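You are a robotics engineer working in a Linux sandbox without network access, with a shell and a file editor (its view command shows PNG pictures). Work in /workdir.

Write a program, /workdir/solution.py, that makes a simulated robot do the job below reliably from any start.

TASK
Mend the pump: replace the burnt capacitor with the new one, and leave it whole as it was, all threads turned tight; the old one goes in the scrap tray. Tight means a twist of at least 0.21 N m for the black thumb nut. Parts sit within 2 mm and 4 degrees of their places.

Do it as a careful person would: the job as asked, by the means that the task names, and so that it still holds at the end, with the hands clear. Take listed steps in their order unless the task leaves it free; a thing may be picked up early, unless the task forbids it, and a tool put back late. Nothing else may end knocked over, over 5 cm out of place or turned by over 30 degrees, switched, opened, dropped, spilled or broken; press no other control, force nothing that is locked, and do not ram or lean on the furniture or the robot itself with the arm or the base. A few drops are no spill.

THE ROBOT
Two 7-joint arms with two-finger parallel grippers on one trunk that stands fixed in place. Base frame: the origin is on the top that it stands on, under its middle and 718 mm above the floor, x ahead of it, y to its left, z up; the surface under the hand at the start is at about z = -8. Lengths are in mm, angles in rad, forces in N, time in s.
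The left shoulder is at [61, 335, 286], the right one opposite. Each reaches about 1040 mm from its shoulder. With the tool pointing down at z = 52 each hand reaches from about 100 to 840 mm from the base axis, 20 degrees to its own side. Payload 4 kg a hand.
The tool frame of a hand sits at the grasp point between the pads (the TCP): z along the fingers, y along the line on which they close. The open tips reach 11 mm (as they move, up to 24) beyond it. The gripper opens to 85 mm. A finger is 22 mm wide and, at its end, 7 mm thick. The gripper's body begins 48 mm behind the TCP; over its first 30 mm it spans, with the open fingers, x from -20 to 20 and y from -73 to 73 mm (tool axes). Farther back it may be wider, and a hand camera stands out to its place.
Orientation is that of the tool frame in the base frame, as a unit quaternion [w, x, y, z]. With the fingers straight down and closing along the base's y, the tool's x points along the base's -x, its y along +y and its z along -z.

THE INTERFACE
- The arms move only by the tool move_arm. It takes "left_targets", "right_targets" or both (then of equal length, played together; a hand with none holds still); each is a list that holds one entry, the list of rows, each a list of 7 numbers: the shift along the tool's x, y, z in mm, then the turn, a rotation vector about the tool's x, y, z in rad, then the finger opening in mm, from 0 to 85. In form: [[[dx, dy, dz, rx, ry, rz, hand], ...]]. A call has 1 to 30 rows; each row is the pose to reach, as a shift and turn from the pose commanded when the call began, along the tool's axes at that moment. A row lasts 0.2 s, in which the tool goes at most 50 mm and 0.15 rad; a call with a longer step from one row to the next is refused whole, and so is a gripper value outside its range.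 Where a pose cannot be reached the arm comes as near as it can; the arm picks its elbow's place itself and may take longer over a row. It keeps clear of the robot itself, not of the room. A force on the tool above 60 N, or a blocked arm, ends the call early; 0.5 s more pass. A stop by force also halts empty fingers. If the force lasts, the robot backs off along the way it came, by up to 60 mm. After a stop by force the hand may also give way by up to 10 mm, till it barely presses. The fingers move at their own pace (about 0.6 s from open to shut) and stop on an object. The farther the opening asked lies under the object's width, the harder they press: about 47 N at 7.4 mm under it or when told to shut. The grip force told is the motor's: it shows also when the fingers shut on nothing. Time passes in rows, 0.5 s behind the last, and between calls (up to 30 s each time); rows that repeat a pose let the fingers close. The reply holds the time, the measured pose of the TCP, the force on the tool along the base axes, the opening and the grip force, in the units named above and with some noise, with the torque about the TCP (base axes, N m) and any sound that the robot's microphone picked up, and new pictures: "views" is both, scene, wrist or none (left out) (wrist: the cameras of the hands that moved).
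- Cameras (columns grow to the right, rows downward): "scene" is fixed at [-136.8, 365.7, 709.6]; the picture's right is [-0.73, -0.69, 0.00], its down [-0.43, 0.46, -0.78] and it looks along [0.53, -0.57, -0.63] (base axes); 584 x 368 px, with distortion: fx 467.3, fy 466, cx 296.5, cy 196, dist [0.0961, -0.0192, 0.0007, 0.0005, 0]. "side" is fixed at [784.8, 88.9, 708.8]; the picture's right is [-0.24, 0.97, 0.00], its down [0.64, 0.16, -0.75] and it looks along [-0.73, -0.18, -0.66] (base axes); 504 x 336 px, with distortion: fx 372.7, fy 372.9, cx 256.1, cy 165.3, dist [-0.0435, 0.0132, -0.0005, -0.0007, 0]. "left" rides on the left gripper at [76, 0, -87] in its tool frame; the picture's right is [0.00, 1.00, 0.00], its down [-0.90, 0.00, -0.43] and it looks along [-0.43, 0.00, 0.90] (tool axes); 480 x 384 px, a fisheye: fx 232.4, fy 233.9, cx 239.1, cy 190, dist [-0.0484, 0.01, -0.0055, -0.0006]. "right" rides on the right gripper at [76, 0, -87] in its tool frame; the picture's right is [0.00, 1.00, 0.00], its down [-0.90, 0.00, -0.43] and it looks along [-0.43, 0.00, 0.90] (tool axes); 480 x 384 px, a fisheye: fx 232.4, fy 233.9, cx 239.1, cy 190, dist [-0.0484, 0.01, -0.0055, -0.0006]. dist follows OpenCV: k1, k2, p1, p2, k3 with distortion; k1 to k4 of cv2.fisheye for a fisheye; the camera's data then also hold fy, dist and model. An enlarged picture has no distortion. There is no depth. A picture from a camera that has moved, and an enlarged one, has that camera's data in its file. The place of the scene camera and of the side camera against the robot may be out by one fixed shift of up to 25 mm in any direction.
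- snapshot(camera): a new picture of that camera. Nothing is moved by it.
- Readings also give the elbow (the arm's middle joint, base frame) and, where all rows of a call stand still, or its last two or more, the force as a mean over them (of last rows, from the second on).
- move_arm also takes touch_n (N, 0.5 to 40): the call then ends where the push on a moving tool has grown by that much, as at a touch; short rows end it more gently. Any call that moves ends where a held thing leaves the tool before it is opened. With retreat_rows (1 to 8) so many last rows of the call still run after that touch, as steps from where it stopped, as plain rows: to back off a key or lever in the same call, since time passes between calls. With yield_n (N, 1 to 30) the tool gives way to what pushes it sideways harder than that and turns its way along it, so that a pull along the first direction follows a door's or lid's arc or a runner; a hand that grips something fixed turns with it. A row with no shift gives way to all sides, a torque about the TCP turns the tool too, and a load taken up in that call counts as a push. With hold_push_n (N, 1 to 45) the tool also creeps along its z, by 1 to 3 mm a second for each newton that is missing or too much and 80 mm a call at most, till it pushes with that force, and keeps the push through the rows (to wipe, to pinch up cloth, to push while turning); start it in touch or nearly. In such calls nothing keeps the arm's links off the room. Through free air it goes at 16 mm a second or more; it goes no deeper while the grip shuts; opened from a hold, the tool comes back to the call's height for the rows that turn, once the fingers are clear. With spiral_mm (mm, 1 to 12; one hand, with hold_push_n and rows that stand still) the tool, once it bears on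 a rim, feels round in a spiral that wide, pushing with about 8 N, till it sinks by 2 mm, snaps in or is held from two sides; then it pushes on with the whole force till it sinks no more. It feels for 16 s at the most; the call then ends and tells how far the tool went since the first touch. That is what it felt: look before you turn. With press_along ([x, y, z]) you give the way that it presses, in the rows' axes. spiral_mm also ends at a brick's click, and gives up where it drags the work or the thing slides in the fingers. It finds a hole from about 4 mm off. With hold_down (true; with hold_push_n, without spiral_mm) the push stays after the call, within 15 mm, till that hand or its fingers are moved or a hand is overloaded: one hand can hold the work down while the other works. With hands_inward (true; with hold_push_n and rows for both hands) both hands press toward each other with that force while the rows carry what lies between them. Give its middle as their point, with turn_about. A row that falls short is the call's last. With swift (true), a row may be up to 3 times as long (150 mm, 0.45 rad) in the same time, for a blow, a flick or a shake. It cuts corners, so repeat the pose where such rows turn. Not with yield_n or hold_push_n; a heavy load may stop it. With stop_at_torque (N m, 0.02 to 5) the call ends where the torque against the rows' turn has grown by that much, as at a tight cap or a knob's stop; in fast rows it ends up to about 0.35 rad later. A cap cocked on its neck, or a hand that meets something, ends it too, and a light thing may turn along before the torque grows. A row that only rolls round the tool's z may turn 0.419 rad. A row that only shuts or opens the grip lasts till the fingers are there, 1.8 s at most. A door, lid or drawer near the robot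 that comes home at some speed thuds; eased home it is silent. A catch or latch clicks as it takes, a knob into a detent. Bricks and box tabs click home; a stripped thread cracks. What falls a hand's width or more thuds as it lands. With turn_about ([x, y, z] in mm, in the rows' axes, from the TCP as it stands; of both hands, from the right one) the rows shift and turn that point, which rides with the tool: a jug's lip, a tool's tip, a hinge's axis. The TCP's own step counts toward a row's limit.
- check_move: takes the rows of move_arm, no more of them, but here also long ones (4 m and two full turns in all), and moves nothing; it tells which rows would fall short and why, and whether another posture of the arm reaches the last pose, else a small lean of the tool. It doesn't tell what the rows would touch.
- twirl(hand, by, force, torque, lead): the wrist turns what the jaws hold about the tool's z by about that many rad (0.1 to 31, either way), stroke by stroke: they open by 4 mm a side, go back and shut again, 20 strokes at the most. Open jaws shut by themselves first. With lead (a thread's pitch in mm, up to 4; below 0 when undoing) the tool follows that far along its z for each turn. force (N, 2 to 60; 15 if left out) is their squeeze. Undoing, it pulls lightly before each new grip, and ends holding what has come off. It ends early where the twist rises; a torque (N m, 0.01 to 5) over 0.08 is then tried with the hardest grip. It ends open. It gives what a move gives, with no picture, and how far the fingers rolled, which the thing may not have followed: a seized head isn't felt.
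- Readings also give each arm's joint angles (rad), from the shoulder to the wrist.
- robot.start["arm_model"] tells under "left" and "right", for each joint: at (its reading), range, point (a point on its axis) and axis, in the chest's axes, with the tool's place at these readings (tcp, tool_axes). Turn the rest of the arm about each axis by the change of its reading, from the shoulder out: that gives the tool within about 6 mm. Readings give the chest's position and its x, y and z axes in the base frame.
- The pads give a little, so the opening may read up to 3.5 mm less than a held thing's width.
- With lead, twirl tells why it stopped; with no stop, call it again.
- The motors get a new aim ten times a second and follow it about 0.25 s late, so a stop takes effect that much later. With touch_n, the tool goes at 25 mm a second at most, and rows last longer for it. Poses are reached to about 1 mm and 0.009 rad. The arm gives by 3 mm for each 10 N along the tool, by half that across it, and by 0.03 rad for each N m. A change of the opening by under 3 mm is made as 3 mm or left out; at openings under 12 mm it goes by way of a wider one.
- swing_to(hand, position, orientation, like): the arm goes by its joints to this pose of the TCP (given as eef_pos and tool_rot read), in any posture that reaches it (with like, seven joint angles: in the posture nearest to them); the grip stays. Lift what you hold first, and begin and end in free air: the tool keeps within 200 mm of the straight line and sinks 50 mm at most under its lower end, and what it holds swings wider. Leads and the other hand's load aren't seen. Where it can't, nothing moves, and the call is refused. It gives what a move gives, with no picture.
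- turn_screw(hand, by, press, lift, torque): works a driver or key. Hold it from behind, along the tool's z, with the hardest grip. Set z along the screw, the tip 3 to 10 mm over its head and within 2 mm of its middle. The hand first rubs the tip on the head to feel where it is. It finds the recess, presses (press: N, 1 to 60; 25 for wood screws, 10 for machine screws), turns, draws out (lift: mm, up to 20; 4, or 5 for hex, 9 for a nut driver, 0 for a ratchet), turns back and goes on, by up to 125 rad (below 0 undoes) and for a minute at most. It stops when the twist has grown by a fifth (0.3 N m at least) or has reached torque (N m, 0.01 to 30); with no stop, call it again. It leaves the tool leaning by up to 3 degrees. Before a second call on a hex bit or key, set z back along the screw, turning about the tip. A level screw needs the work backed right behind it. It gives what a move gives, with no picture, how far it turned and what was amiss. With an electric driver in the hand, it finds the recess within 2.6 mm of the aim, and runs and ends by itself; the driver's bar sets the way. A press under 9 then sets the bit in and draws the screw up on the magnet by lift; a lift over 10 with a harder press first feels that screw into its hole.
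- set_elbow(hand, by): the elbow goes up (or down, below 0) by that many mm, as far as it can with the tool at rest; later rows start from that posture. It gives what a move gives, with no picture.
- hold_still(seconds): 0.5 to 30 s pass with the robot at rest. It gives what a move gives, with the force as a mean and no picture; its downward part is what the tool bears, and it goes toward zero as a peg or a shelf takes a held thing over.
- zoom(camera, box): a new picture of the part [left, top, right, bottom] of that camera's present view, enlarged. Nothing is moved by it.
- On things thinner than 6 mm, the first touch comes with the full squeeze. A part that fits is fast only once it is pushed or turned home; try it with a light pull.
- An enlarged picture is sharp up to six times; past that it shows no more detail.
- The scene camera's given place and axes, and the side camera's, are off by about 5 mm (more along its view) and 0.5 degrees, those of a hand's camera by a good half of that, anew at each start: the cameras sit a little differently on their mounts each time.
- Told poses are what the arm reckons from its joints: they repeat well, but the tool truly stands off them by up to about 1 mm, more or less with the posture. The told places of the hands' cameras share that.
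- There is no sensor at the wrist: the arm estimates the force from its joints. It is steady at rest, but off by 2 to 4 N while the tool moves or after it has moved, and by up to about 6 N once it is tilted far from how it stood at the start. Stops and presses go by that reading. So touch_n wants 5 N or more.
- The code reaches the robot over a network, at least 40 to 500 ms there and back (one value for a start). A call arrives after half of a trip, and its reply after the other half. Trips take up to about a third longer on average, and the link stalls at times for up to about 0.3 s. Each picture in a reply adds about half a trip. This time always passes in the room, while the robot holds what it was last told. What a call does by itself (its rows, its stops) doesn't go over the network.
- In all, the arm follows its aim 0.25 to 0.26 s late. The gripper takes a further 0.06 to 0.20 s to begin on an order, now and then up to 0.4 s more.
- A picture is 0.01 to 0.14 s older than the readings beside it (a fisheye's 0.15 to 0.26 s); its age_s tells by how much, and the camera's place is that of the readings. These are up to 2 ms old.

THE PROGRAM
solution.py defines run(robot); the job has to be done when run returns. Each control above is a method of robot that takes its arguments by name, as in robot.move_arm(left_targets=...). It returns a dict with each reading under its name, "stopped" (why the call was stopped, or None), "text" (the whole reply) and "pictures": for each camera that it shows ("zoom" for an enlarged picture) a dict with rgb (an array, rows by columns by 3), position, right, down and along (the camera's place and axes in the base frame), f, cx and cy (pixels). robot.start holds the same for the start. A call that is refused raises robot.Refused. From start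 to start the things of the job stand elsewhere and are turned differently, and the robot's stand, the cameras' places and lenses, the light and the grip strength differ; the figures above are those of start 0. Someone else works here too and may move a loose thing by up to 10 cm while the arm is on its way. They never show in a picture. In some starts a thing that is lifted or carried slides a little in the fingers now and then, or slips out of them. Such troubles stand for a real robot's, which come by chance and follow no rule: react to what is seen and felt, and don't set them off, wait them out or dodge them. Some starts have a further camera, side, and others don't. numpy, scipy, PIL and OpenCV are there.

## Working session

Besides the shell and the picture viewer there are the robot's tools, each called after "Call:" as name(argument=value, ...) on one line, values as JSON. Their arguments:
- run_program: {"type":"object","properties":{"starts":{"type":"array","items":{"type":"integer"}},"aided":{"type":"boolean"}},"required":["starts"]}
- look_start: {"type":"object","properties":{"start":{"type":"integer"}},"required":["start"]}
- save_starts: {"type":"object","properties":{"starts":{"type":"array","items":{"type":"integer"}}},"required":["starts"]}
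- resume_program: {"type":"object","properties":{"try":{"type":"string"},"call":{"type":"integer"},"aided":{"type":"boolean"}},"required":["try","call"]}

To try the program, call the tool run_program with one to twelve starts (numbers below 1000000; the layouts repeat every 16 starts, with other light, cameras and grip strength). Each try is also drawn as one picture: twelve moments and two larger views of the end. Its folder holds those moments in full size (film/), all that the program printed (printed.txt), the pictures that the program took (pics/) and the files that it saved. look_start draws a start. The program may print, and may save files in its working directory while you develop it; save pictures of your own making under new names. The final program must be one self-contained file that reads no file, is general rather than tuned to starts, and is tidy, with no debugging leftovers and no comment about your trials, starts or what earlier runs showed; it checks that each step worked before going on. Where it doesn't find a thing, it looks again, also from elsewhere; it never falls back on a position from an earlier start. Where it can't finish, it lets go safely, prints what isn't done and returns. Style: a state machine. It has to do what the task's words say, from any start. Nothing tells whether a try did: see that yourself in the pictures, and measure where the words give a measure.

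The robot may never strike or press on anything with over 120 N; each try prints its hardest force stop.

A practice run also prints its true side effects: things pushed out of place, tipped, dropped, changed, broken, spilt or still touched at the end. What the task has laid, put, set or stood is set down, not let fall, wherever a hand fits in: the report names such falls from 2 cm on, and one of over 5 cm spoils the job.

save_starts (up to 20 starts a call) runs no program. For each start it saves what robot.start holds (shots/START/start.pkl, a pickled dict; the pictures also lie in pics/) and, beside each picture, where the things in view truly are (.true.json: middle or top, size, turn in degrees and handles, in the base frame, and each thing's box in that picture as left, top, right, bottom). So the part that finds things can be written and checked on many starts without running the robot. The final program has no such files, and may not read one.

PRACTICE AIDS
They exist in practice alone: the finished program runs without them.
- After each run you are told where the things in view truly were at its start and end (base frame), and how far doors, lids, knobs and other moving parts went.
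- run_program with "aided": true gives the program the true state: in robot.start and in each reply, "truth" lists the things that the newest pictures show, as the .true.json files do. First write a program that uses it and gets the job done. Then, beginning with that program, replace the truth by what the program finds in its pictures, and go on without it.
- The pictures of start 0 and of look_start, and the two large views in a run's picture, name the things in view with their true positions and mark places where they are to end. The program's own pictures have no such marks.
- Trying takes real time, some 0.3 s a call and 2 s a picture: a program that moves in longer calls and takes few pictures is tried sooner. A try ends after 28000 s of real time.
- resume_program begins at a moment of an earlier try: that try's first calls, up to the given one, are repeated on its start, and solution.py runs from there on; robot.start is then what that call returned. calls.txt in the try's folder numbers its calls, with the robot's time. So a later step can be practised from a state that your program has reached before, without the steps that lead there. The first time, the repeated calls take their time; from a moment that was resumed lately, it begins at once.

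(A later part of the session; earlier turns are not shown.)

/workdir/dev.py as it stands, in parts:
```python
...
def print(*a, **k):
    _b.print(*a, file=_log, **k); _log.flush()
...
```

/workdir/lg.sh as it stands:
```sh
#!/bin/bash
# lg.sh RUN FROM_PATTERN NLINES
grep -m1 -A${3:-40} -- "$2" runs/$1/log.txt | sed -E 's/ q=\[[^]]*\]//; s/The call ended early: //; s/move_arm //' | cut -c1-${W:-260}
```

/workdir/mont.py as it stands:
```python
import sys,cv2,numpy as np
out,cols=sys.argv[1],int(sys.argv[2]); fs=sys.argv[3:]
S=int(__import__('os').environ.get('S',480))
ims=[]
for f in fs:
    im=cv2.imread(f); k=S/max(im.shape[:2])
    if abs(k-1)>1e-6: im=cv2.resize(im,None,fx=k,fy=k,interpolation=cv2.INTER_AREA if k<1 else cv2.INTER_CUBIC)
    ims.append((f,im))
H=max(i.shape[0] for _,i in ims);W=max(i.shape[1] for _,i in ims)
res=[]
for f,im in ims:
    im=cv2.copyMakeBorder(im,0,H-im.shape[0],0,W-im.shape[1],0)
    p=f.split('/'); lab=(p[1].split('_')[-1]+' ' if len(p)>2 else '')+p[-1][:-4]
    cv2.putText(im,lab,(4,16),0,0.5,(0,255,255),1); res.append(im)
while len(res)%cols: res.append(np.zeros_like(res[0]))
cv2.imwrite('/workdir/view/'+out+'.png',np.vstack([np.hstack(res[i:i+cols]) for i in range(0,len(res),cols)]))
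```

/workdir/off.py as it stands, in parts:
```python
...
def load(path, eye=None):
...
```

Call:
run_program(starts=[28,33,36,39,41,42,43,44,45,46,47,48], aided=true)

```text
start 28: the program ran to its end; ended at 782 s after 288 calls; force stops 0; side effects: none; picture: runs/020_start28/film.png
truly, at the start (base frame, mm): blue water pump middle [205.0, -75.0, 94.0], turned -90.0 degrees; grey terminal cover middle [205.0, -63.0, 149.0], turned -90.0 degrees; new capacitor middle [155.0, 151.0, 17.0], turned 155.0 degrees; black thumb nut middle [205.0, -86.0, 190.0], turned 106.0 degrees; scrap tray top [298.0, -288.0, 3.0], turned -52.0 degrees; water pump leaflet middle [469.0, -48.0, 131.0], turned -77.0 degrees; scrap tray middle [298.0, -288.0, 12.0], turned -52.0 degrees; work cloth middle [568.0, 200.0, 0.0], its own corners [[202.0, 521.0, 1.0], [439.0, -259.0, 0.0], [890.0, -88.0, 0.0], [709.0, 626.0, 1.0]], 100% lying open
truly, at the end (base frame, mm): blue water pump middle [205.0, -76.0, 94.0], turned -90.0 degrees; grey terminal cover middle [205.0, -63.0, 149.0], turned -90.0 degrees; new capacitor middle [204.0, -46.0, 143.0], turned -90.0 degrees; black thumb nut middle [205.0, -87.0, 188.0], turned 163.0 degrees; burnt capacitor middle [297.0, -284.0, 18.0], turned 67.0 degrees; scrap tray top [298.0, -288.0, 3.0], turned -52.0 degrees
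truly, parts that move: red side cutters handle turns from 0 (shut) to 38 (open) degrees: -0 at the start, -0 to -0 on the way, -0 at the end; orange side cutters handle turns from 0 (shut) to 38 (open) degrees: -0 at the start, -0 to -0 on the way, -0 at the end
END finish 782.2 left

start 33: the program ran to its end; ended at 897 s after 288 calls; force stops 0; side effects: none; picture: runs/020_start33/film.png
truly, at the start (base frame, mm): blue water pump middle [223.0, 41.0, 86.0], turned -84.0 degrees; grey terminal cover middle [222.0, 53.0, 138.0], turned -84.0 degrees; new capacitor middle [220.0, 168.0, 9.0], turned -69.0 degrees; black thumb nut middle [224.0, 31.0, 177.0], turned -61.0 degrees; scrap tray top [247.0, -156.0, -1.0], turned -52.0 degrees; water pump leaflet middle [461.0, 74.0, 121.0], turned -81.0 degrees; scrap tray middle [247.0, -156.0, 7.0], turned -52.0 degrees; spares block middle [206.0, 248.0, 5.0], turned -54.0 degrees
truly, at the end (base frame, mm): blue water pump middle [225.0, 41.0, 86.0], turned -84.0 degrees; grey terminal cover middle [224.0, 53.0, 138.0], turned -84.0 degrees; new capacitor middle [222.0, 70.0, 132.0], turned 96.0 degrees; black thumb nut middle [226.0, 31.0, 176.0], turned 3.0 degrees; burnt capacitor middle [246.0, -155.0, 13.0], turned -142.0 degrees; scrap tray top [247.0, -156.0, -1.0], turned -52.0 degrees
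truly, parts that move: red side cutters handle turns from 0 (shut) to 38 (open) degrees: -0 at the start, -0 to -0 on the way, -0 at the end; orange side cutters handle turns from 0 (shut) to 38 (open) degrees: 0 at the start, 0 to 0 on the way, 0 at the end
pick_new#140: the left hand finds no room there
take_nut#248: the left hand finds no room there
END finish 896.7 right

start 36: the program ran to its end; ended at 988 s after 346 calls; force stops 0; side effects: none; picture: runs/020_start36/film.png
truly, at the start (base frame, mm): blue water pump middle [204.0, 372.0, 95.0], turned 72.0 degrees; grey terminal cover middle [199.0, 359.0, 156.0], turned 72.0 degrees; new capacitor middle [16.0, 66.0, 6.0], turned 69.0 degrees; black thumb nut middle [207.0, 384.0, 200.0], turned 72.0 degrees; scrap tray top [118.0, 634.0, -6.0], turned 63.0 degrees
truly, at the end (base frame, mm): blue water pump middle [209.0, 379.0, 95.0], turned 79.0 degrees; grey terminal cover middle [206.0, 365.0, 156.0], turned 79.0 degrees; new capacitor middle [202.0, 346.0, 149.0], turned 80.0 degrees; black thumb nut middle [211.0, 390.0, 200.0], turned -71.0 degrees; burnt capacitor middle [118.0, 639.0, 10.0], turned 153.0 degrees; scrap tray top [118.0, 634.0, -6.0], turned 63.0 degrees
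pick_new#173: the new slipped out of the right hand
start_nut#303: the nut slipped out of the left hand
END finish 988.1 left

start 39: the program ran to its end; ended at 883 s after 250 calls; force stops 0; side effects: none; picture: runs/020_start39/film.png
truly, at the start (base frame, mm): blue water pump middle [267.0, -32.0, 90.0], turned -98.0 degrees; grey terminal cover middle [269.0, -19.0, 145.0], turned -98.0 degrees; new capacitor middle [245.0, 219.0, 11.0], turned 132.0 degrees; black thumb nut middle [266.0, -42.0, 185.0], turned -98.0 degrees; scrap tray top [286.0, -289.0, -2.0], turned -58.0 degrees; water pump leaflet middle [477.0, -10.0, 118.0], turned -80.0 degrees; scrap tray middle [286.0, -289.0, 7.0], turned -58.0 degrees
truly, at the end (base frame, mm): blue water pump middle [267.0, -32.0, 90.0], turned -98.0 degrees; grey terminal cover middle [268.0, -19.0, 145.0], turned -98.0 degrees; new capacitor middle [271.0, -2.0, 139.0], turned -98.0 degrees; black thumb nut middle [265.0, -43.0, 185.0], turned -109.0 degrees; burnt capacitor middle [283.0, -292.0, 13.0], turned 154.0 degrees; scrap tray top [286.0, -289.0, -2.0], turned -58.0 degrees
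truly, parts that move: red side cutters handle turns from 0 (shut) to 38 (open) degrees: 0 at the start, 0 to 0 on the way, 0 at the end; orange side cutters handle turns from 0 (shut) to 38 (open) degrees: 0 at the start, 0 to 0 on the way, 0 at the end
END finish 882.5 left

start 41: the program ran to its end; ended at 815 s after 262 calls; force stops 0; side effects: none; picture: runs/020_start41/film.png
truly, at the start (base frame, mm): blue water pump middle [192.0, -43.0, 88.0], turned -98.0 degrees; grey terminal cover middle [194.0, -31.0, 142.0], turned -98.0 degrees; new capacitor middle [289.0, 163.0, 12.0], turned 76.0 degrees; black thumb nut middle [191.0, -54.0, 180.0], turned -98.0 degrees; scrap tray top [254.0, -263.0, -1.0], turned -104.0 degrees; water pump leaflet middle [461.0, 10.0, 120.0], turned -77.0 degrees; scrap tray middle [254.0, -263.0, 9.0], turned -104.0 degrees
truly, at the end (base frame, mm): blue water pump middle [192.0, -44.0, 88.0], turned -98.0 degrees; grey terminal cover middle [193.0, -32.0, 142.0], turned -98.0 degrees; new capacitor middle [196.0, -15.0, 135.0], turned 82.0 degrees; black thumb nut middle [190.0, -54.0, 180.0], turned -110.0 degrees; burnt capacitor middle [255.0, -263.0, 14.0], turned -14.0 degrees; scrap tray top [254.0, -263.0, -1.0], turned -104.0 degrees
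truly, parts that move: red side cutters handle turns from 0 (shut) to 38 (open) degrees: 0 at the start, 0 to 0 on the way, 0 at the end; orange side cutters handle turns from 0 (shut) to 38 (open) degrees: -0 at the start, -0 to -0 on the way, -0 at the end
END finish 814.6 left

start 42: the program ran to its end; ended at 897 s after 257 calls; force stops 0; side effects: none; picture: runs/020_start42/film.png
truly, at the start (base frame, mm): blue water pump middle [259.0, 15.0, 91.0], turned -108.0 degrees; grey terminal cover middle [263.0, 26.0, 145.0], turned -108.0 degrees; new capacitor middle [290.0, 211.0, 13.0], turned -10.0 degrees; black thumb nut middle [256.0, 5.0, 184.0], turned -108.0 degrees; scrap tray top [260.0, -241.0, 3.0], turned -85.0 degrees; water pump leaflet middle [471.0, -9.0, 126.0], turned -91.0 degrees; spares block middle [239.0, 209.0, 9.0], turned -98.0 degrees; scrap tray middle [260.0, -241.0, 12.0], turned -85.0 degrees
truly, at the end (base frame, mm): blue water pump middle [259.0, 14.0, 91.0], turned -108.0 degrees; grey terminal cover middle [262.0, 26.0, 145.0], turned -108.0 degrees; new capacitor middle [268.0, 42.0, 139.0], turned -108.0 degrees; black thumb nut middle [256.0, 4.0, 184.0], turned 56.0 degrees; burnt capacitor middle [259.0, -244.0, 17.0], turned 156.0 degrees; scrap tray top [260.0, -241.0, 3.0], turned -85.0 degrees
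truly, parts that move: red side cutters handle turns from 0 (shut) to 38 (open) degrees: -0 at the start, -0 to -0 on the way, -0 at the end
END finish 897.2 left

start 43: the program ran to its end; ended at 936 s after 272 calls; force stops 0; side effects: none; picture: runs/020_start43/film.png
truly, at the start (base frame, mm): blue water pump middle [194.0, -153.0, 94.0], turned -13.0 degrees; grey terminal cover middle [181.0, -150.0, 149.0], turned -13.0 degrees; new capacitor middle [303.0, 78.0, 13.0], turned -19.0 degrees; black thumb nut middle [204.0, -156.0, 188.0], turned -13.0 degrees; scrap tray top [314.0, -347.0, 2.0], turned -62.0 degrees; water pump leaflet middle [483.0, -113.0, 126.0], turned -77.0 degrees; scrap tray middle [314.0, -347.0, 10.0], turned -62.0 degrees
truly, at the end (base frame, mm): blue water pump middle [194.0, -154.0, 94.0], turned -12.0 degrees; grey terminal cover middle [182.0, -152.0, 149.0], turned -12.0 degrees; new capacitor middle [164.0, -148.0, 142.0], turned -13.0 degrees; black thumb nut middle [205.0, -157.0, 188.0], turned -56.0 degrees; burnt capacitor middle [302.0, -345.0, 17.0], turned -30.0 degrees; scrap tray top [314.0, -347.0, 2.0], turned -62.0 degrees
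truly, parts that move: red side cutters handle turns from 0 (shut) to 38 (open) degrees: -0 at the start, -0 to -0 on the way, -0 at the end
END finish 935.5 left

start 44: the program ran to its end; ended at 812 s after 252 calls; force stops 0; side effects: none; picture: runs/020_start44/film.png
truly, at the start (base frame, mm): blue water pump middle [205.0, -75.0, 94.0], turned -90.0 degrees; grey terminal cover middle [205.0, -63.0, 149.0], turned -90.0 degrees; new capacitor middle [155.0, 151.0, 17.0], turned 155.0 degrees; black thumb nut middle [205.0, -86.0, 190.0], turned 106.0 degrees; scrap tray top [298.0, -288.0, 3.0], turned -52.0 degrees; water pump leaflet middle [469.0, -48.0, 131.0], turned -77.0 degrees; scrap tray middle [298.0, -288.0, 12.0], turned -52.0 degrees; red side cutters middle [662.0, 31.0, 8.0], turned 59.0 degrees; red side cutters handle middle [676.0, 9.0, 8.0], turned to -0.0 degrees (shut 0.0, open 38.0)
truly, at the end (base frame, mm): blue water pump middle [205.0, -76.0, 94.0], turned -90.0 degrees; grey terminal cover middle [206.0, -63.0, 149.0], turned -90.0 degrees; new capacitor middle [205.0, -46.0, 142.0], turned -88.0 degrees; black thumb nut middle [205.0, -86.0, 188.0], turned 171.0 degrees; burnt capacitor middle [301.0, -288.0, 18.0], turned 67.0 degrees; scrap tray top [298.0, -288.0, 3.0], turned -52.0 degrees
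truly, parts that move: red side cutters handle turns from 0 (shut) to 38 (open) degrees: -0 at the start, -0 to -0 on the way, -0 at the end; orange side cutters handle turns from 0 (shut) to 38 (open) degrees: 0 at the start, 0 to 0 on the way, 0 at the end
END finish 812.0 left

start 45: the program ran to its end; ended at 921 s after 250 calls; force stops 0; side effects: none; picture: runs/020_start45/film.png
truly, at the start (base frame, mm): blue water pump middle [234.0, 30.0, 95.0], turned -110.0 degrees; grey terminal cover middle [239.0, 42.0, 150.0], turned -110.0 degrees; new capacitor middle [207.0, 297.0, 13.0], turned 86.0 degrees; black thumb nut middle [231.0, 20.0, 190.0], turned -110.0 degrees; scrap tray top [288.0, -216.0, 3.0], turned -97.0 degrees; water pump leaflet middle [476.0, 34.0, 125.0], turned -84.0 degrees; scrap tray middle [288.0, -216.0, 12.0], turned -97.0 degrees; spares block middle [202.0, 224.0, 9.0], turned -97.0 degrees
truly, at the end (base frame, mm): blue water pump middle [234.0, 29.0, 95.0], turned -110.0 degrees; grey terminal cover middle [238.0, 42.0, 150.0], turned -110.0 degrees; new capacitor middle [244.0, 58.0, 144.0], turned -109.0 degrees; black thumb nut middle [230.0, 19.0, 190.0], turned -18.0 degrees; burnt capacitor middle [289.0, -210.0, 18.0], turned 155.0 degrees; scrap tray top [289.0, -215.0, 3.0], turned -97.0 degrees
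truly, parts that move: red side cutters handle turns from 0 (shut) to 38 (open) degrees: -0 at the start, -0 to -0 on the way, -0 at the end; orange side cutters handle turns from 0 (shut) to 38 (open) degrees: 0 at the start, 0 to 0 on the way, 0 at the end
END finish 921.2 left

start 46: the program ran to its end; ended at 919 s after 254 calls; force stops 0; side effects: none; picture: runs/020_start46/film.png
truly, at the start (base frame, mm): blue water pump middle [225.0, -174.0, 94.0], turned -74.0 degrees; grey terminal cover middle [221.0, -161.0, 150.0], turned -74.0 degrees; new capacitor middle [340.0, 173.0, 12.0], turned 49.0 degrees; black thumb nut middle [228.0, -184.0, 190.0], turned -74.0 degrees; scrap tray top [226.0, -419.0, 1.0], turned -73.0 degrees; water pump leaflet middle [456.0, -208.0, 130.0], turned -95.0 degrees; scrap tray middle [226.0, -419.0, 11.0], turned -73.0 degrees
truly, at the end (base frame, mm): blue water pump middle [225.0, -174.0, 94.0], turned -74.0 degrees; grey terminal cover middle [221.0, -162.0, 150.0], turned -74.0 degrees; new capacitor middle [216.0, -145.0, 144.0], turned -74.0 degrees; black thumb nut middle [228.0, -185.0, 190.0], turned 43.0 degrees; burnt capacitor middle [230.0, -403.0, 16.0], turned -13.0 degrees; scrap tray top [226.0, -419.0, 1.0], turned -73.0 degrees
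truly, parts that move: red side cutters handle turns from 0 (shut) to 38 (open) degrees: -0 at the start, -0 to -0 on the way, -0 at the end
END finish 918.8 left

start 47: the program ran to its end; ended at 813 s after 256 calls; force stops 0; side effects: none; picture: runs/020_start47/film.png
truly, at the start (base frame, mm): blue water pump middle [264.0, -66.0, 90.0], turned -79.0 degrees; grey terminal cover middle [261.0, -54.0, 143.0], turned -79.0 degrees; new capacitor middle [244.0, 141.0, 13.0], turned -99.0 degrees; black thumb nut middle [266.0, -76.0, 182.0], turned 168.0 degrees; scrap tray top [282.0, -257.0, 3.0], turned -73.0 degrees; water pump leaflet middle [462.0, -7.0, 123.0], turned -78.0 degrees; scrap tray middle [282.0, -257.0, 12.0], turned -73.0 degrees; red side cutters middle [659.0, 66.0, 8.0], turned 57.0 degrees
truly, at the end (base frame, mm): blue water pump middle [264.0, -66.0, 90.0], turned -79.0 degrees; grey terminal cover middle [262.0, -54.0, 143.0], turned -79.0 degrees; new capacitor middle [258.0, -38.0, 137.0], turned 103.0 degrees; black thumb nut middle [266.0, -77.0, 181.0], turned 27.0 degrees; burnt capacitor middle [280.0, -246.0, 17.0], turned -169.0 degrees; scrap tray top [282.0, -257.0, 3.0], turned -73.0 degrees
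truly, parts that move: red side cutters handle turns from 0 (shut) to 38 (open) degrees: -0 at the start, -0 to -0 on the way, -0 at the end; orange side cutters handle turns from 0 (shut) to 38 (open) degrees: -0 at the start, -0 to -0 on the way, -0 at the end
END finish 813.1 left

start 48: the program ran to its end; ended at 994 s after 309 calls; force stops 0; side effects: none; picture: runs/020_start48/film.png
truly, at the start (base frame, mm): blue water pump middle [286.0, -41.0, 83.0], turned -76.0 degrees; grey terminal cover middle [283.0, -29.0, 136.0], turned -76.0 degrees; new capacitor middle [275.0, 95.0, 6.0], turned -91.0 degrees; black thumb nut middle [288.0, -51.0, 176.0], turned -62.0 degrees; scrap tray top [355.0, -207.0, -4.0], turned -81.0 degrees; water pump leaflet middle [505.0, -13.0, 118.0], turned -79.0 degrees; spares block middle [243.0, 149.0, 2.0], turned -90.0 degrees; scrap tray middle [355.0, -207.0, 5.0], turned -81.0 degrees
truly, at the end (base frame, mm): blue water pump middle [286.0, -42.0, 83.0], turned -76.0 degrees; grey terminal cover middle [283.0, -30.0, 136.0], turned -76.0 degrees; new capacitor middle [279.0, -13.0, 130.0], turned -76.0 degrees; black thumb nut middle [288.0, -52.0, 174.0], turned -73.0 degrees; burnt capacitor middle [361.0, -202.0, 10.0], turned 10.0 degrees; scrap tray top [355.0, -207.0, -4.0], turned -81.0 degrees
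truly, parts that move: red side cutters handle turns from 0 (shut) to 38 (open) degrees: -0 at the start, -0 to -0 on the way, -0 at the end; orange side cutters handle turns from 0 (shut) to 38 (open) degrees: 0 at the start, 0 to 0 on the way, 0 at the end
hand_over#171: the new slipped out of the left hand
END finish 993.9 right
```

```bash
cd /workdir && W=190 ./lg.sh 020_start33 "== pick_new" 14; W=190 ./lg.sh 020_start33 "== take_nut" 12; echo; grep -B8 -A22 "TROUBLE pick_new" runs/020_start36/log.txt | sed -E 's/ q=\[[^]]*\]//; s/move_arm //' | cut -c1-250; cat > t/pm.py <<'E'
import sys,glob,pickle
for r in sys.argv[2:]:
    last=None
    for f in sorted(glob.glob(f'runs/{r}/v*.pkl')):
        t=pickle.load(open(f,'rb'))['truth'].get(sys.argv[1])
        if t and (t['centre'],t['yaw'],t.get('tilt'))!=last: last=(t['centre'],t['yaw'],t.get('tilt')); print(f.split('/')[-1],*last)
E
python3 t/pm.py 'blue water pump' 020_start36 020_start33
```

```text
== pick_new #133 t=417.6 main=right size=0.940 table=-3.9 cpu=18
  #134 left n=13  t=421.8 p=[490.5, 93.3, 318.5] F=[-1.1, -0.4, 0.5] M=[0.02, -0.1, 0.1] w=85.3/0.0 
  #135 left n=13  t=425.8 p=[380.7, 558.9, 420.7] F=[-1.0, 1.5, -0.9] M=[-0.26, -0.1, 0.12] w=85.3/0.1 
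  #136 right n=12  t=429.8 p=[499.3, -159.7, 281.9] F=[1.1, 0.6, 0.1] M=[-0.22, 0.15, -0.08] w=85.3/0.0 
  #137 right n=12  t=432.8 p=[208.7, 150.3, 148.2] F=[0.4, -1.4, -0.2] M=[0.39, 0.01, -0.02] w=85.3/0.0 
  picture v138_pick_new_zr
    fit new 1 found 0.85 moved [ 6.29 -1.09 -2.21] turned [2.68 0.91 0.  ]
    fit new 1 found 0.88 moved [ 0.01 -0.18 -0.72] turned [0.09 0.44 0.  ]
    blades 0.62 roll 78
  #139 right n=12  t=439.2 p=[506.0, -184.4, 288.2] F=[0.5, -1.9, -1.0] M=[0.23, 0.05, -0.07] w=85.3/0.1 
  #140 right n=12  t=443.0 p=[380.5, -560.1, 419.0] F=[1.3, -0.1, 0.3] M=[0.0, 0.18, -0.16] w=85.3/0.0 
!! TROUBLE pick_new the left hand finds no room there ['pick_new', 'pick', 'ranked']
   place new [236.25 174.28   9.19] x [-0.02 -0.01  1.  ] z [-0.93 -0.37 -0.02]
pick_new: the left hand finds no room there
== recover #140 t=443.0 main=right size=0.940 table=-3.9 cpu=21
== take_nut #248 t=645.8 main=left size=0.940 table=-3.9 cpu=59
!! TROUBLE take_nut the left hand finds no room there ['take_nut', 'grasps', 'ranked']
take_nut: the left hand finds no room there
== recover #248 t=645.8 main=left size=0.940 table=-3.9 cpu=59
== take_nut #248 t=645.8 main=right size=0.940 table=-3.9 cpu=59
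  #249 left n=9  t=648.8 p=[433.0, 295.8, 341.5] F=[-1.2, -0.5, -1.0] M=[0.06, -0.23, 0.11] w=65.1/0.0 
  #250 left n=8  t=651.2 p=[378.0, 561.6, 418.3] F=[0.8, -1.7, -0.1] M=[0.23, 0.14, 0.13] w=65.1/0.0 
  #251 right n=10  t=654.1 p=[478.0, -191.1, 334.4] F=[0.1, -2.6, 0.7] M=[0.44, -0.02, -0.03] w=70.8/0.1 
  #252 right n=10  t=657.6 p=[264.6, 86.9, 258.5] F=[0.9, 0.8, -0.4] M=[-0.11, 0.2, -0.1] w=70.8/0.1 
  #253 right n=9  t=660.1 p=[68.5, 142.3, 71.6] F=[0.6, -0.7, 0.5] M=[0.11, 0.1, -0.09] w=70.8/0.1 
  picture v254_take_nut_zr
    fit nut 1 found 0.80 moved [1.53 0.09 0.52] turned [-0.07  0.12 -0.01]
  #255 right n=1  t=663.6 p=[73.9, 151.0, 72.6] F=[1.3, -1.4, -0.9] M=[0.31, 0.26, -0.03] w=49.6/0.0 

    blades 0.55 roll 88
  #167 right n=1  t=535.8 p=[25.5, 89.0, 55.5] F=[0.6, -0.4, 1.0] M=[0.37, 0.13, -0.2] w=78.3/0.1 
  #168 right n=1  t=536.6 p=[25.6, 89.0, 55.8] F=[0.6, -0.4, 0.8] M=[0.37, 0.14, -0.2] w=78.3/0.1 
  #169 right n=2  t=537.5 p=[24.2, 89.7, 55.6] F=[0.6, -0.6, 0.8] M=[0.37, 0.14, -0.27] w=78.3/0.1 
  #170 right n=2  t=538.6 p=[25.9, 90.0, 56.9] F=[-0.6, 0.1, 1.1] M=[0.29, 0.0, -0.19] w=78.3/0.0 
  #171 right n=10 {'touch_n': 10.0} t=541.2 p=[17.9, 70.5, 15.1] F=[1.7, 0.4, 2.7] M=[0.35, 0.19, 0.01] w=78.3/0.1 
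  #172 right n=1  t=542.9 p=[18.3, 71.6, 16.4] F=[2.0, 0.4, 4.7] M=[0.22, 0.26, -0.05] w=64.2/41.1 
  #173 right n=4  t=544.3 p=[27.7, 95.5, 70.0] F=[1.7, 0.4, 1.2] M=[-0.02, 0.01, -0.24] w=47.5/2.5 stopped in row 4 (right hand): the held thing left the tool; the commanded pose is now the measured one
!! TROUBLE pick_new the new slipped out of the right hand ['pick_new', 'pick', 'advance', 'go', 'play']
   place new [35.93 60.83  8.32] x [ 0. -0.  1.] z [-0.93  0.36  0.  ]
pick_new: the new slipped out of the right hand
== recover #173 t=544.3 main=left size=1.093 table=-9.6 cpu=24
  #174 right n=12  t=547.7 p=[81.9, 64.3, 166.4] F=[-0.5, -0.1, 2.0] M=[0.21, -0.19, -0.07] w=85.1/0.1 
  #175 swing_to right n=0  t=550.8 p=[82.0, 65.3, 166.5] F=[0.0, 1.4, 1.7] M=[-0.08, -0.18, -0.25] w=85.1/0.1 
  picture v176_recover_zr
  #177 right n=2  t=552.3 p=[162.8, 64.4, 166.6] F=[-0.8, 0.5, 1.0] M=[0.15, -0.03, -0.16] w=85.1/0.0 
  picture v178_recover_zr
  #179 right n=3  t=554.1 p=[47.4, 94.2, 128.3] F=[1.2, 0.2, 1.7] M=[0.28, -0.02, -0.19] w=85.1/0.1 
  picture v180_recover_zr
    fit new 1 found 0.71 moved [-4.73  3.26  2.22] turned [-0.05  0.17  0.  ]
    fit new 1 found 0.73 moved [0.   0.16 0.4 ] turned [-0.03 -0.01  0.  ]
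    blades 0.32 roll 40
   place new [35.52 57.13 10.33] x [-0.  0.  1.] z [-0.94  0.33 -0.  ]
== pick_new #180 t=554.1 main=left size=1.093 table=-9.6 cpu=28
  #181 right n=10  t=559.5 p=[12.1, 82.5, 99.9] F=[1.1, 1.1, 1.7] M=[0.26, 0.14, -0.08] w=85.1/0.1 
  picture v182_pick_new_zr
    fit new 1 found 0.90 moved [ 2.3  -1.14  0.69] turned [-0.09  0.27 -0.  ]
    fit new 1 found 0.90 moved [0.01 0.21 0.27] turned [ 0.14 -0.22  0.  ]
    blades 0.41 roll -40
  #183 right n=4  t=563.7 p=[15.7, 96.7, 71.4] F=[0.6, 1.0, 0.9] M=[0.19, 0.02, 0.1] w=78.3/0.1 
  picture v184_pick_new_zr
v003_survey_fr.pkl [204.0, 372.0, 95.0] 72.0 0
v090_unscrew_zl.pkl [209.0, 379.0, 95.0] 79.0 0
v003_survey_fr.pkl [223.0, 41.0, 86.0] -84.0 0
v284_tighten_zr.pkl [225.0, 41.0, 86.0] -84.0 0
```

```bash
cd /workdir && grep -B12 -A32 "TROUBLE start_nut" runs/020_start36/log.txt | grep -v place| sed -E 's/ q=\[[^]]*\]//; s/move_arm //; s/ M=\[[^]]*\]//' | cut -c1-250; echo;  grep -B14 -A16 "TROUBLE hand_over" runs/020_start48/log.txt | grep -v place| sed -E 's/ q=\[[^]]*\]//; s/move_arm //; s/ M=\[[^]]*\]//' | cut -c1-250
```

```text
    fit nut 1 found 0.62 moved [-0.49  1.1   0.93] turned [ 0.01 -0.19  4.09]
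  #295 left n=1  t=761.2 p=[178.0, -4.5, 66.8] F=[-1.7, -0.4, -1.1] w=49.8/0.1 
  #296 left n=1  t=761.9 p=[178.0, -4.5, 66.8] F=[-1.8, 0.0, -1.0] w=49.8/0.0 
  #297 left n=2  t=762.9 p=[177.5, -5.6, 67.8] F=[0.6, -0.9, -1.8] w=49.8/0.1 
  #298 left n=2  t=763.9 p=[178.0, -4.4, 67.4] F=[0.1, -0.3, -1.2] w=49.8/0.0 
  #299 left n=10 {'touch_n': 10.0} t=766.4 p=[176.9, -4.5, 17.4] F=[-1.3, -1.0, -1.0] w=49.8/0.1 
  #300 left n=1  t=767.9 p=[177.4, -4.4, 17.4] F=[-1.3, -0.4, 1.3] w=32.3/41.9 
  #301 left n=4  t=769.2 p=[176.8, -4.9, 68.3] F=[-0.8, 1.4, -1.0] w=32.3/41.0 
== start_nut #301 t=769.2 main=left size=1.093 table=-9.6 cpu=67
  #302 left n=10  t=771.9 p=[272.3, 107.4, 157.5] F=[-1.6, -0.6, -0.8] w=32.3/41.4 
  #303 left n=9  t=773.2 p=[286.0, 168.8, 191.6] F=[0.9, -1.0, -1.3] w=0.0/32.3 heard: thud | stopped in row 5 (left hand): the held thing left the tool; the commanded pose is now the measured one
!! TROUBLE start_nut the nut slipped out of the left hand ['start_nut', 'see_cover', 'peer', 'travel', 'play']
start_nut: the nut slipped out of the left hand
== recover #303 t=773.2 main=left size=1.093 table=-9.6 cpu=67
  #304 left n=13  t=776.8 p=[379.0, 560.4, 420.3] F=[0.2, -1.2, 0.0] w=0.0/32.2 
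  #305 swing_to left n=0  t=779.4 p=[380.4, 560.5, 420.2] F=[-1.0, -2.4, -0.5] w=0.0/32.6 
  #306 right n=12  t=782.6 p=[503.7, -153.8, 287.5] F=[0.2, 0.5, 1.3] w=85.1/0.1 
  #307 right n=11  t=785.5 p=[248.3, 149.7, 168.9] F=[0.9, 0.3, 1.0] w=85.1/0.0 
  picture v308_recover_zr
  #309 right n=3  t=787.1 p=[269.8, 140.2, 78.1] F=[0.7, 0.1, 0.9] w=85.1/0.0 
  picture v310_recover_zr
    fit nut 1 found 0.61 moved [0.54 0.35 2.81] turned [ 0.06  0.01 -4.45]
== take_nut #310 t=787.1 main=left size=1.093 table=-9.6 cpu=69
  #311 right n=12  t=791.3 p=[531.4, -236.2, 268.9] F=[-0.3, 1.8, 1.1] w=85.1/0.1 
  #312 right n=11  t=794.2 p=[379.7, -559.7, 420.4] F=[-0.7, 0.0, 2.4] w=85.1/0.0 
  #313 left n=8  t=796.6 p=[459.6, 324.6, 224.9] F=[-1.3, 0.8, -0.8] w=0.0/31.9 
  #314 left n=8  t=799.5 p=[280.8, 139.6, 71.0] F=[-0.7, -1.5, 0.0] w=0.0/32.4 
  picture v315_take_nut_zl
    fit nut 1 found 0.76 moved [-1.06  0.44 -1.17] turned [0.22 0.13 0.11]
  #316 left n=5  t=803.2 p=[284.2, 148.0, 68.5] F=[0.4, -0.2, -1.0] w=50.5/0.0 
  #317 left n=1  t=803.9 p=[284.7, 148.1, 68.4] F=[0.1, -0.2, -0.7] w=50.5/0.1 
  #318 left n=11 {'touch_n': 10.0} t=806.7 p=[284.0, 148.4, 18.1] F=[0.0, -0.4, 0.6] w=50.5/0.1 
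  #319 left n=1  t=808.2 p=[284.0, 148.4, 18.3] F=[-0.1, -0.3, 1.0] w=30.8/42.6 
  #320 left n=4  t=809.5 p=[285.1, 148.3, 68.3] F=[0.3, 0.3, -0.9] w=30.8/41.4 
== start_nut #320 t=809.5 main=left size=1.093 table=-9.6 cpu=70
  #321 left n=7  t=811.6 p=[232.2, 320.9, 265.8] F=[1.1, -0.9, -2.9] w=30.8/41.2 
  picture v322_start_nut_zl
  #323 left n=2  t=812.7 p=[208.2, 390.9, 256.4] F=[0.8, -0.7, -1.3] w=30.8/42.0 
  picture v324_start_nut_zl
    fit nut 1 found 0.77 moved [ 0.68 -0.76 -0.32] turned [ 0.06  0.16 -0.42]
    fit nut 1 found 0.73 moved [ 0.67 -0.65 -0.31] turned [0.25 0.01 0.44]
    fit nut 1 found 0.76 moved [ 0.22 -0.05 -0.14] turned [ 0.15  0.4  -0.71]

  #164 left n=1  t=493.3 p=[163.6, -133.2, 63.4] F=[-0.8, -0.1, -0.7] w=42.5/0.1 
  #165 left n=1  t=494.2 p=[164.0, -133.2, 63.9] F=[-0.7, 0.0, -0.7] w=42.5/0.1 
  #166 left n=10 {'touch_n': 10.0} t=497.0 p=[164.2, -133.7, 17.7] F=[0.4, -0.2, -0.5] w=42.5/0.1 
  #167 left n=1  t=498.8 p=[164.5, -133.8, 18.7] F=[0.0, -0.3, 2.7] w=27.8/37.5 
  #168 left n=4  t=500.4 p=[163.8, -133.1, 78.5] F=[-0.4, -0.8, 0.0] w=27.8/36.2 
  picture v169_pick_new_zl
    fit new 1 found 0.62 moved [0.   0.7  0.19] turned [-0.07  0.06  0.32]
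    fit new 1 found 0.59 moved [-0.02  0.69  0.21] turned [-0.04  0.08  0.27]
    fit new 1 found 0.59 moved [ 0.    0.06 -0.01] turned [-0.09 -0.01  0.  ]
== hand_over #169 t=500.4 main=right size=0.949 table=-8.0 cpu=35
  picture v170_hand_over_zl
    blades 0.71 roll -51
  #171 left n=10  t=507.1 p=[248.1, -100.3, 203.5] F=[-1.0, -0.3, -0.6] w=0.0/27.5 heard: thud | stopped in row 8 (left hand): the held thing left the tool; the commanded pose is now the measured one
!! TROUBLE hand_over the new slipped out of the left hand ['hand_over', 'travel', 'play']
hand_over: the new slipped out of the left hand
== recover #171 t=507.1 main=right size=0.949 table=-8.0 cpu=37
  #172 left n=11  t=510.3 p=[491.8, 225.5, 316.1] F=[-1.9, -0.8, -0.6] w=0.0/27.4 
  #173 left n=10  t=513.1 p=[378.9, 560.1, 421.7] F=[-0.5, -0.2, -0.5] w=0.0/27.1 
  #174 swing_to left n=0  t=516.0 p=[380.2, 559.6, 420.6] F=[0.0, -0.5, 0.2] w=0.0/27.2 
  #175 right n=11  t=519.1 p=[435.6, -368.7, 331.7] F=[1.2, 0.4, 1.5] w=84.7/0.0 
  #176 right n=11  t=522.1 p=[372.1, -188.9, 254.2] F=[1.3, 0.1, -1.6] w=84.7/0.0 
  #177 swing_to right n=0  t=524.7 p=[371.5, -188.2, 255.5] F=[1.5, 0.1, -1.4] w=84.7/0.1 
  #178 right n=10  t=527.6 p=[237.2, -96.8, 169.9] F=[0.9, 0.2, -0.3] w=84.7/0.1 
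  picture v179_recover_zr
  #180 right n=11  t=531.3 p=[412.6, -262.8, 289.0] F=[0.7, 1.4, -0.9] w=84.7/0.1 
  #181 right n=11  t=534.3 p=[379.5, -560.3, 420.3] F=[0.0, -0.7, -0.2] w=84.7/0.0 
  #182 swing_to right n=0  t=536.8 p=[380.3, -560.0, 419.8] F=[-0.1, -0.5, -0.9] w=84.7/0.1 
  #183 left n=10  t=540.4 p=[498.5, 200.8, 373.8] F=[-0.4, 0.9, -0.8] w=85.1/0.1 
  #184 left n=10  t=543.4 p=[300.1, -116.3, 326.4] F=[-0.7, 0.6, 0.0] w=85.1/0.0 
  picture v185_recover_zl
```

```bash
cd /workdir && W=330 ./lg.sh 020_start36 "== unscrew" 22 | grep -v "fit\|picture"; W=330 ./lg.sh 020_start33 "== start_nut" 40 | grep -v "fit\|picture\|place"; S=330 python3 mont.py a 4 runs/020_start36/v1[678]*.png runs/020_start33/v13[8]*.png runs/020_start33/v14*.png
```

```text
== unscrew #75 t=142.8 main=left size=1.093 table=-9.6 cpu=9
  #76 left n=11  t=145.9 p=[197.1, 395.8, 401.7] F=[0.6, -1.2, -1.9] M=[0.25, 0.06, 0.08] w=85.1/0.1 
  #77 swing_to left n=0  t=148.7 p=[197.4, 395.5, 401.3] F=[0.4, -1.0, 0.9] M=[0.18, 0.08, 0.05] w=85.1/0.1 
  #78 left n=11  t=151.4 p=[198.3, 379.5, 364.8] F=[-1.1, 0.1, -2.0] M=[0.04, -0.15, 0.05] w=85.1/0.1 
  #79 left n=11  t=154.2 p=[193.3, 355.8, 305.5] F=[-0.6, -1.6, 0.4] M=[0.25, -0.09, 0.04] w=85.1/0.1 
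  #80 swing_to left n=0  t=156.4 p=[193.1, 355.5, 305.2] F=[0.0, 0.3, -2.3] M=[-0.07, 0.03, 0.02] w=85.1/0.1 
  #83 left n=2  t=158.1 p=[208.4, 383.6, 267.2] F=[0.1, -1.4, -0.4] M=[0.18, -0.04, 0.03] w=45.2/0.1 
  #84 left n=1  t=158.8 p=[208.2, 383.4, 266.9] F=[0.3, -1.3, -0.1] M=[0.17, 0.0, 0.01] w=45.2/0.1 
  #85 left n=10 {'touch_n': 10.0} t=161.4 p=[207.3, 383.6, 216.5] F=[1.3, -0.3, -0.9] M=[0.09, 0.24, 0.15] w=45.2/0.0 
  #86 twirl left n=0 {'by': -25.0, 'force': 25.0, 'lead': -1.0, 'torque': 0.7} t=238.5 p=[207.2, 383.5, 219.5] F=[-0.4, -0.1, -1.7] M=[0.07, -0.06, 0.09] w=46.7/0.1 fingers rolled: -16.755 | strokes: 6
  #87 twirl left n=0 {'by': -25.0, 'force': 25.0, 'lead': -1.0, 'torque': 0.7} t=309.1 p=[211.7, 389.6, 225.3] F=[0.5, 0.5, -0.8] M=[-0.17, 0.09, 0.07] w=46.4/0.0 fingers rolled: -7.802 | strokes: 7
  #88 twirl left n=0 {'by': -25.0, 'force': 25.0, 'lead': -1.0, 'torque': 0.7} t=362.2 p=[211.1, 390.5, 232.7] F=[0.3, -1.3, -1.3] M=[0.18, -0.02, 0.09] w=31.2/41.7 fingers rolled: -9.25 | strokes: 4 | stopped: it has come off its thread and is still held
  #89 left n=1  t=363.0 p=[211.4, 390.1, 258.2] F=[0.0, 0.9, -2.4] M=[0.0, 0.03, 0.11] w=31.2/41.7 
   place pump [207.8  383.36 190.75] x [ 0.3   0.95 -0.  ] z [0. 0. 1.]
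   place stud [207.8  383.36 190.75] x [ 0.3   0.95 -0.  ] z [0. 0. 1.]
   place old [193.77 339.52 127.58] x [ 0.3   0.95 -0.  ] z [0. 0. 1.]
== start_nut #260 t=671.6 main=right size=0.940 table=-3.9 cpu=61
  #261 right n=9  t=674.2 p=[178.8, 131.2, 193.9] F=[0.0, -0.4, -1.2] M=[0.0, -0.03, 0.02] w=27.5/50.4 
  #262 swing_to right n=0  t=677.2 p=[180.0, 131.7, 193.7] F=[0.0, -2.6, -1.9] M=[0.34, -0.03, -0.01] w=27.5/50.5 
  #263 right n=9  t=679.7 p=[251.0, 73.8, 243.0] F=[1.0, -0.9, 2.0] M=[0.25, 0.08, -0.01] w=27.5/50.5 
  #265 right n=2  t=681.0 p=[224.3, 31.7, 235.0] F=[2.0, 1.5, 0.2] M=[-0.18, 0.3, 0.01] w=27.5/50.5 
  #267 right n=2  t=684.7 p=[224.1, 31.5, 207.0] F=[-0.1, -1.2, 0.1] M=[0.21, 0.0, -0.03] w=27.5/50.5 
  #268 right n=2  t=685.7 p=[225.5, 31.3, 208.2] F=[0.3, -0.2, -0.6] M=[0.09, 0.1, -0.11] w=27.5/50.7 
  #269 right n=2  t=686.8 p=[224.1, 31.4, 208.6] F=[0.8, 0.1, -0.2] M=[0.09, 0.12, -0.12] w=27.5/50.5 
  #270 right n=21 {'touch_n': 6} t=688.9 p=[224.4, 31.3, 202.2] F=[0.8, -1.1, 1.6] M=[0.12, 0.02, 0.05] w=26.5/46.1 stopped in row 7 (right hand): the force on the tool changed by as much as was asked; the commanded pose now lies on the row's line, as far along as the tool got
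  #271 right n=30 {'hold_push_n': 6.0} t=696.0 p=[225.5, 30.7, 201.4] F=[3.4, -3.3, 7.7] M=[0.0, -0.08, 0.0] w=26.5/45.9 
  #272 right n=5  t=697.7 p=[225.2, 30.7, 201.5] F=[4.9, -1.3, -1.1] M=[0.07, -0.1, -0.01] w=26.5/45.8 
  #273 right n=3  t=698.9 p=[225.4, 30.7, 201.4] F=[4.1, -3.3, 7.5] M=[-0.01, -0.05, -0.01] w=26.5/45.9 
  #274 right n=1  t=700.4 p=[225.5, 30.8, 201.3] F=[0.1, -0.5, 0.8] M=[0.07, -0.05, -0.01] w=42.4/0.0 
  #275 right n=1  t=701.2 p=[223.9, 30.6, 197.0] F=[-0.5, -0.7, 0.4] M=[-0.05, -0.11, -0.03] w=42.4/0.1 
  #276 right n=2  t=702.3 p=[226.8, 30.8, 201.3] F=[-0.3, -1.0, -0.8] M=[0.12, -0.09, -0.02] w=42.4/0.0 
  #277 right n=2  t=703.4 p=[226.8, 30.7, 200.8] F=[-0.5, -1.2, -0.7] M=[0.2, -0.06, -0.01] w=42.4/0.1 
== tighten #277 t=703.4 main=right size=0.940 table=-3.9 cpu=63
  #278 twirl right n=0 {'by': 25.0, 'force': 25.0, 'lead': 1.0, 'torque': 0.32} t=766.8 p=[225.6, 31.1, 198.4] F=[0.1, -0.8, 0.9] M=[0.18, -0.02, -0.1] w=39.7/0.0 fingers rolled: 13.963 | strokes: 5
  #279 twirl right n=0 {'by': 25.0, 'force': 25.0, 'lead': 1.0, 'torque': 0.32} t=828.9 p=[225.5, 31.3, 196.3] F=[0.3, -1.1, -0.9] M=[0.2, 0.03, -0.06] w=40.3/0.1 fingers rolled: 12.566 | strokes: 5
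  #280 twirl right n=0 {'by': 25.0, 'force': 25.0, 'lead': 1.0, 'torque': 0.32} t=883.4 p=[225.8, 30.8, 194.7] F=[-0.8, -1.1, -0.8] M=[0.24, -0.06, -0.07] w=39.9/0.1 fingers rolled: 8.762 | strokes: 5 | stopped: the twist at the wrist rose to the torque asked for
  #281 right n=1  t=884.5 p=[225.9, 30.8, 194.6] F=[-0.7, -1.1, -0.8] M=[0.24, -0.05, -0.07] w=50.0/0.0 
  #282 right n=2  t=885.5 p=[225.3, 30.1, 244.9] F=[0.5, -0.5, -0.4] M=[0.06, 0.1, -0.04] w=50.0/0.0 
  #283 right n=2  t=886.6 p=[203.0, 81.7, 243.2] F=[0.9, -1.5, 0.4] M=[0.2, 0.19, -0.04] w=50.0/0.1 
```

View /workdir/view/a.png

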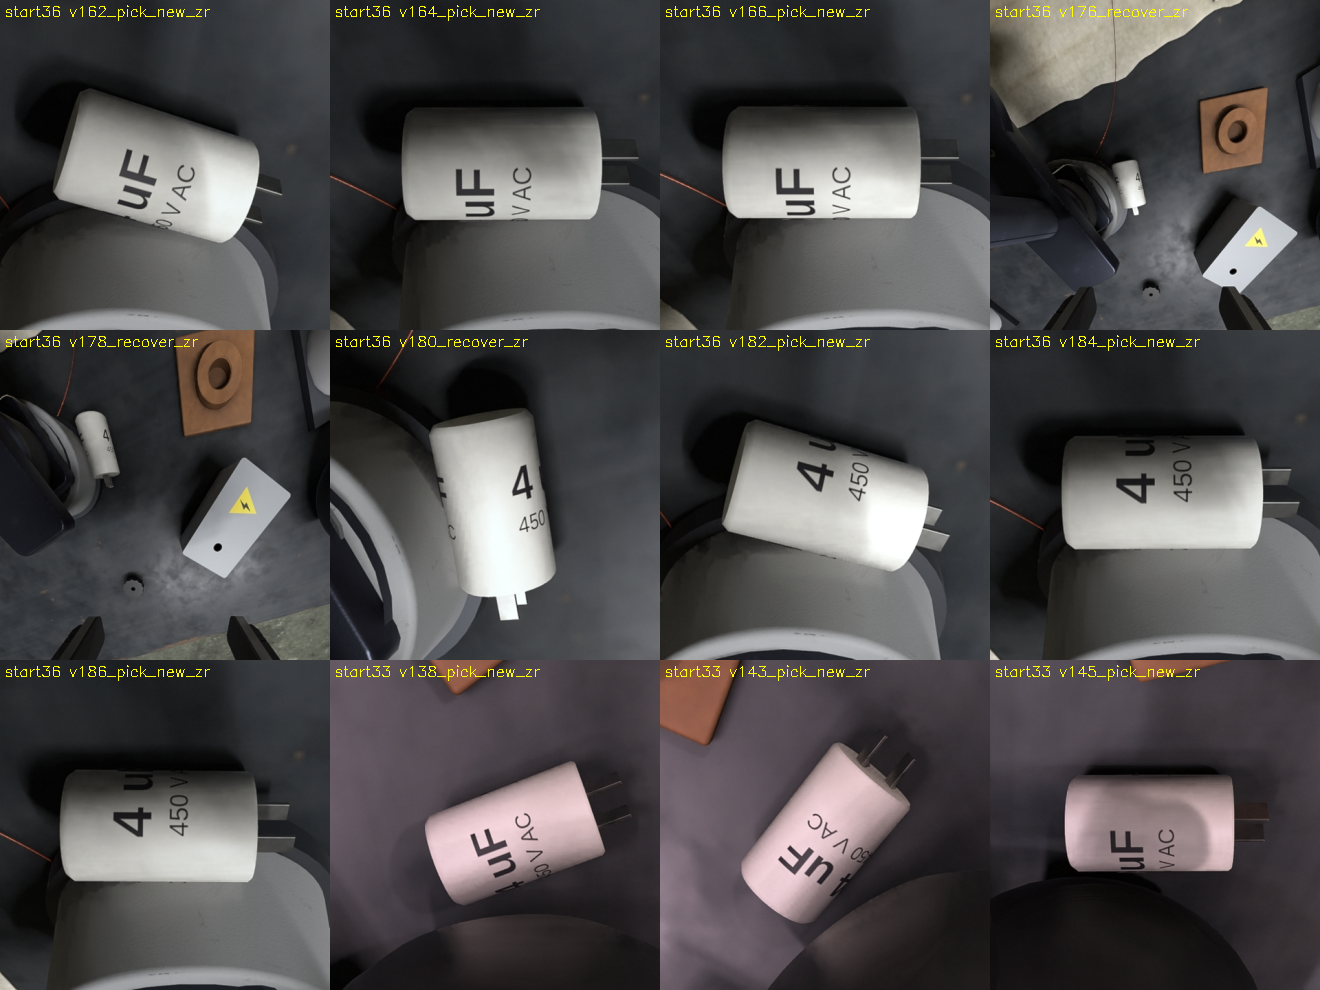

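```bash
cd /workdir && grep -E "#8[5-9] " runs/020_start36/log.txt | cut -c1-330; grep twirl runs/020_start36/log.txt | tail -n 3 | cut -c1-330;  grep twirl runs/015_start36/log.txt | cut -c1-330; grep -h twirl runs/020_start*/log.txt | sed -E 's/.*rolled: ([-0-9.]*) \| strokes: ([0-9]*).*/\1\/\2/' | tr '\n' ' '; python3 -c "
import pickle,numpy as np
s=pickle.load(open('shots/0/start.pkl','rb')); print(np.round(s['arm_model']['left']['range'],2).tolist())"; sed -n 86,90p runs/020_start36/calls.txt | cut -c1-400
```

```text
  #85 move_arm left n=10 {'touch_n': 10.0} t=161.4 p=[207.3, 383.6, 216.5] q=[-0.16, -0.27, 0.14, 2.4, 0.04, 1.02, 1.63] F=[1.3, -0.3, -0.9] M=[0.09, 0.24, 0.15] w=45.2/0.0 
  #86 twirl left n=0 {'by': -25.0, 'force': 25.0, 'lead': -1.0, 'torque': 0.7} t=238.5 p=[207.2, 383.5, 219.5] q=[-0.89, -0.3, -0.38, 2.38, -0.12, 1.04, -2.26] F=[-0.4, -0.1, -1.7] M=[0.07, -0.06, 0.09] w=46.7/0.1 fingers rolled: -16.755 | strokes: 6
  #87 twirl left n=0 {'by': -25.0, 'force': 25.0, 'lead': -1.0, 'torque': 0.7} t=309.1 p=[211.7, 389.6, 225.3] q=[-2.71, -1.18, -0.54, 2.35, -0.53, 1.87, -2.97] F=[0.5, 0.5, -0.8] M=[-0.17, 0.09, 0.07] w=46.4/0.0 fingers rolled: -7.802 | strokes: 7
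  #88 twirl left n=0 {'by': -25.0, 'force': 25.0, 'lead': -1.0, 'torque': 0.7} t=362.2 p=[211.1, 390.5, 232.7] q=[-2.56, -1.07, -0.61, 2.33, -0.55, 1.75, -3.0] F=[0.3, -1.3, -1.3] M=[0.18, -0.02, 0.09] w=31.2/41.7 fingers rolled: -9.25 | strokes: 4 | stopped: it has come off its thread and is still held
  #89 move_arm left n=1  t=363.0 p=[211.4, 390.1, 258.2] q=[-2.54, -1.04, -0.58, 2.26, -0.52, 1.8, -3.02] F=[0.0, 0.9, -2.4] M=[0.0, 0.03, 0.11] w=31.2/41.7 
  #334 twirl left n=0 {'by': 25.0, 'force': 25.0, 'lead': 1.0, 'torque': 0.32} t=893.6 p=[211.4, 390.8, 221.0] q=[0.56, -0.37, 0.63, 2.39, 0.26, 1.08, 1.84] F=[-0.7, 0.1, -1.7] M=[-0.04, -0.17, -0.08] w=45.6/0.1 fingers rolled: 12.741 | strokes: 5
  #335 twirl left n=0 {'by': 25.0, 'force': 25.0, 'lead': 1.0, 'torque': 0.32} t=955.6 p=[211.0, 390.5, 218.0] q=[0.56, -0.36, 0.64, 2.39, 0.26, 1.06, 2.21] F=[-0.3, 0.6, 0.5] M=[-0.06, -0.1, -0.06] w=45.6/0.1 fingers rolled: 12.915 | strokes: 5
  #336 twirl left n=0 {'by': 25.0, 'force': 25.0, 'lead': 1.0, 'torque': 0.32} t=981.6 p=[210.5, 390.4, 218.0] q=[-0.06, -0.27, 0.24, 2.39, 0.08, 1.02, 0.38] F=[0.2, 0.5, -1.0] M=[-0.09, -0.01, -0.04] w=46.7/0.1 fingers rolled: 1.658 | strokes: 3 | stopped: the twist at the wrist rose to the torque asked for
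-14.137/5 -12.566/5 14.312/6 12.566/5 2.601/3 -14.835/5 -12.566/5 -6.283/3 13.963/5 12.566/5 8.762/5 -16.755/6 -7.802/7 -9.25/4 12.741/5 12.915/5 1.658/3 -14.486/5 -12.741/5 -12.566/5 -6.109/3 14.661/6 12.566/5 12.566/5 1.239/3 -14.312/5 -12.566/5 -9.425/4 13.963/5 12.566/5 3.822/4 -14.312/5 -12.566/5 -12.566/5 -3.142/2 14.661/6 12.566/5 12.566/5 0.541/2 -14.312/5 -12.566/5 -12.566/5 -2.967/2 13.963/5 12.566/5 8.762/5 -14.137/5 -12.566/5 14.486/6 12.566/5 2.496/3 -14.312/5 -12.566/5 -12.566/5 -3.142/2 14.661/6 12.566/5 12.566/5 1.658/3 -14.312/5 -12.566/5 -12.566/5 -6.283/3 14.312/6 12.566/5 12.566/5 1.658/3 -14.137/5 -12.566/5 -3.142/2 14.486/6 12.392/5 2.496/3 -14.835/5 -12.915/5 -3.142/2 14.835/6 12.566/5 11.449/7 [[-3.05, 3.05], [-2.2, 2.2], [-3.05, 3.05], [0.03, 2.53], [-3.05, 3.05], [-2.04, 2.04], [-3.05, 3.05]]
86 238.5 s twirl
87 309.1 s twirl
88 362.2 s twirl
89 363.0 s move_arm
90 363.1 s zoom
```

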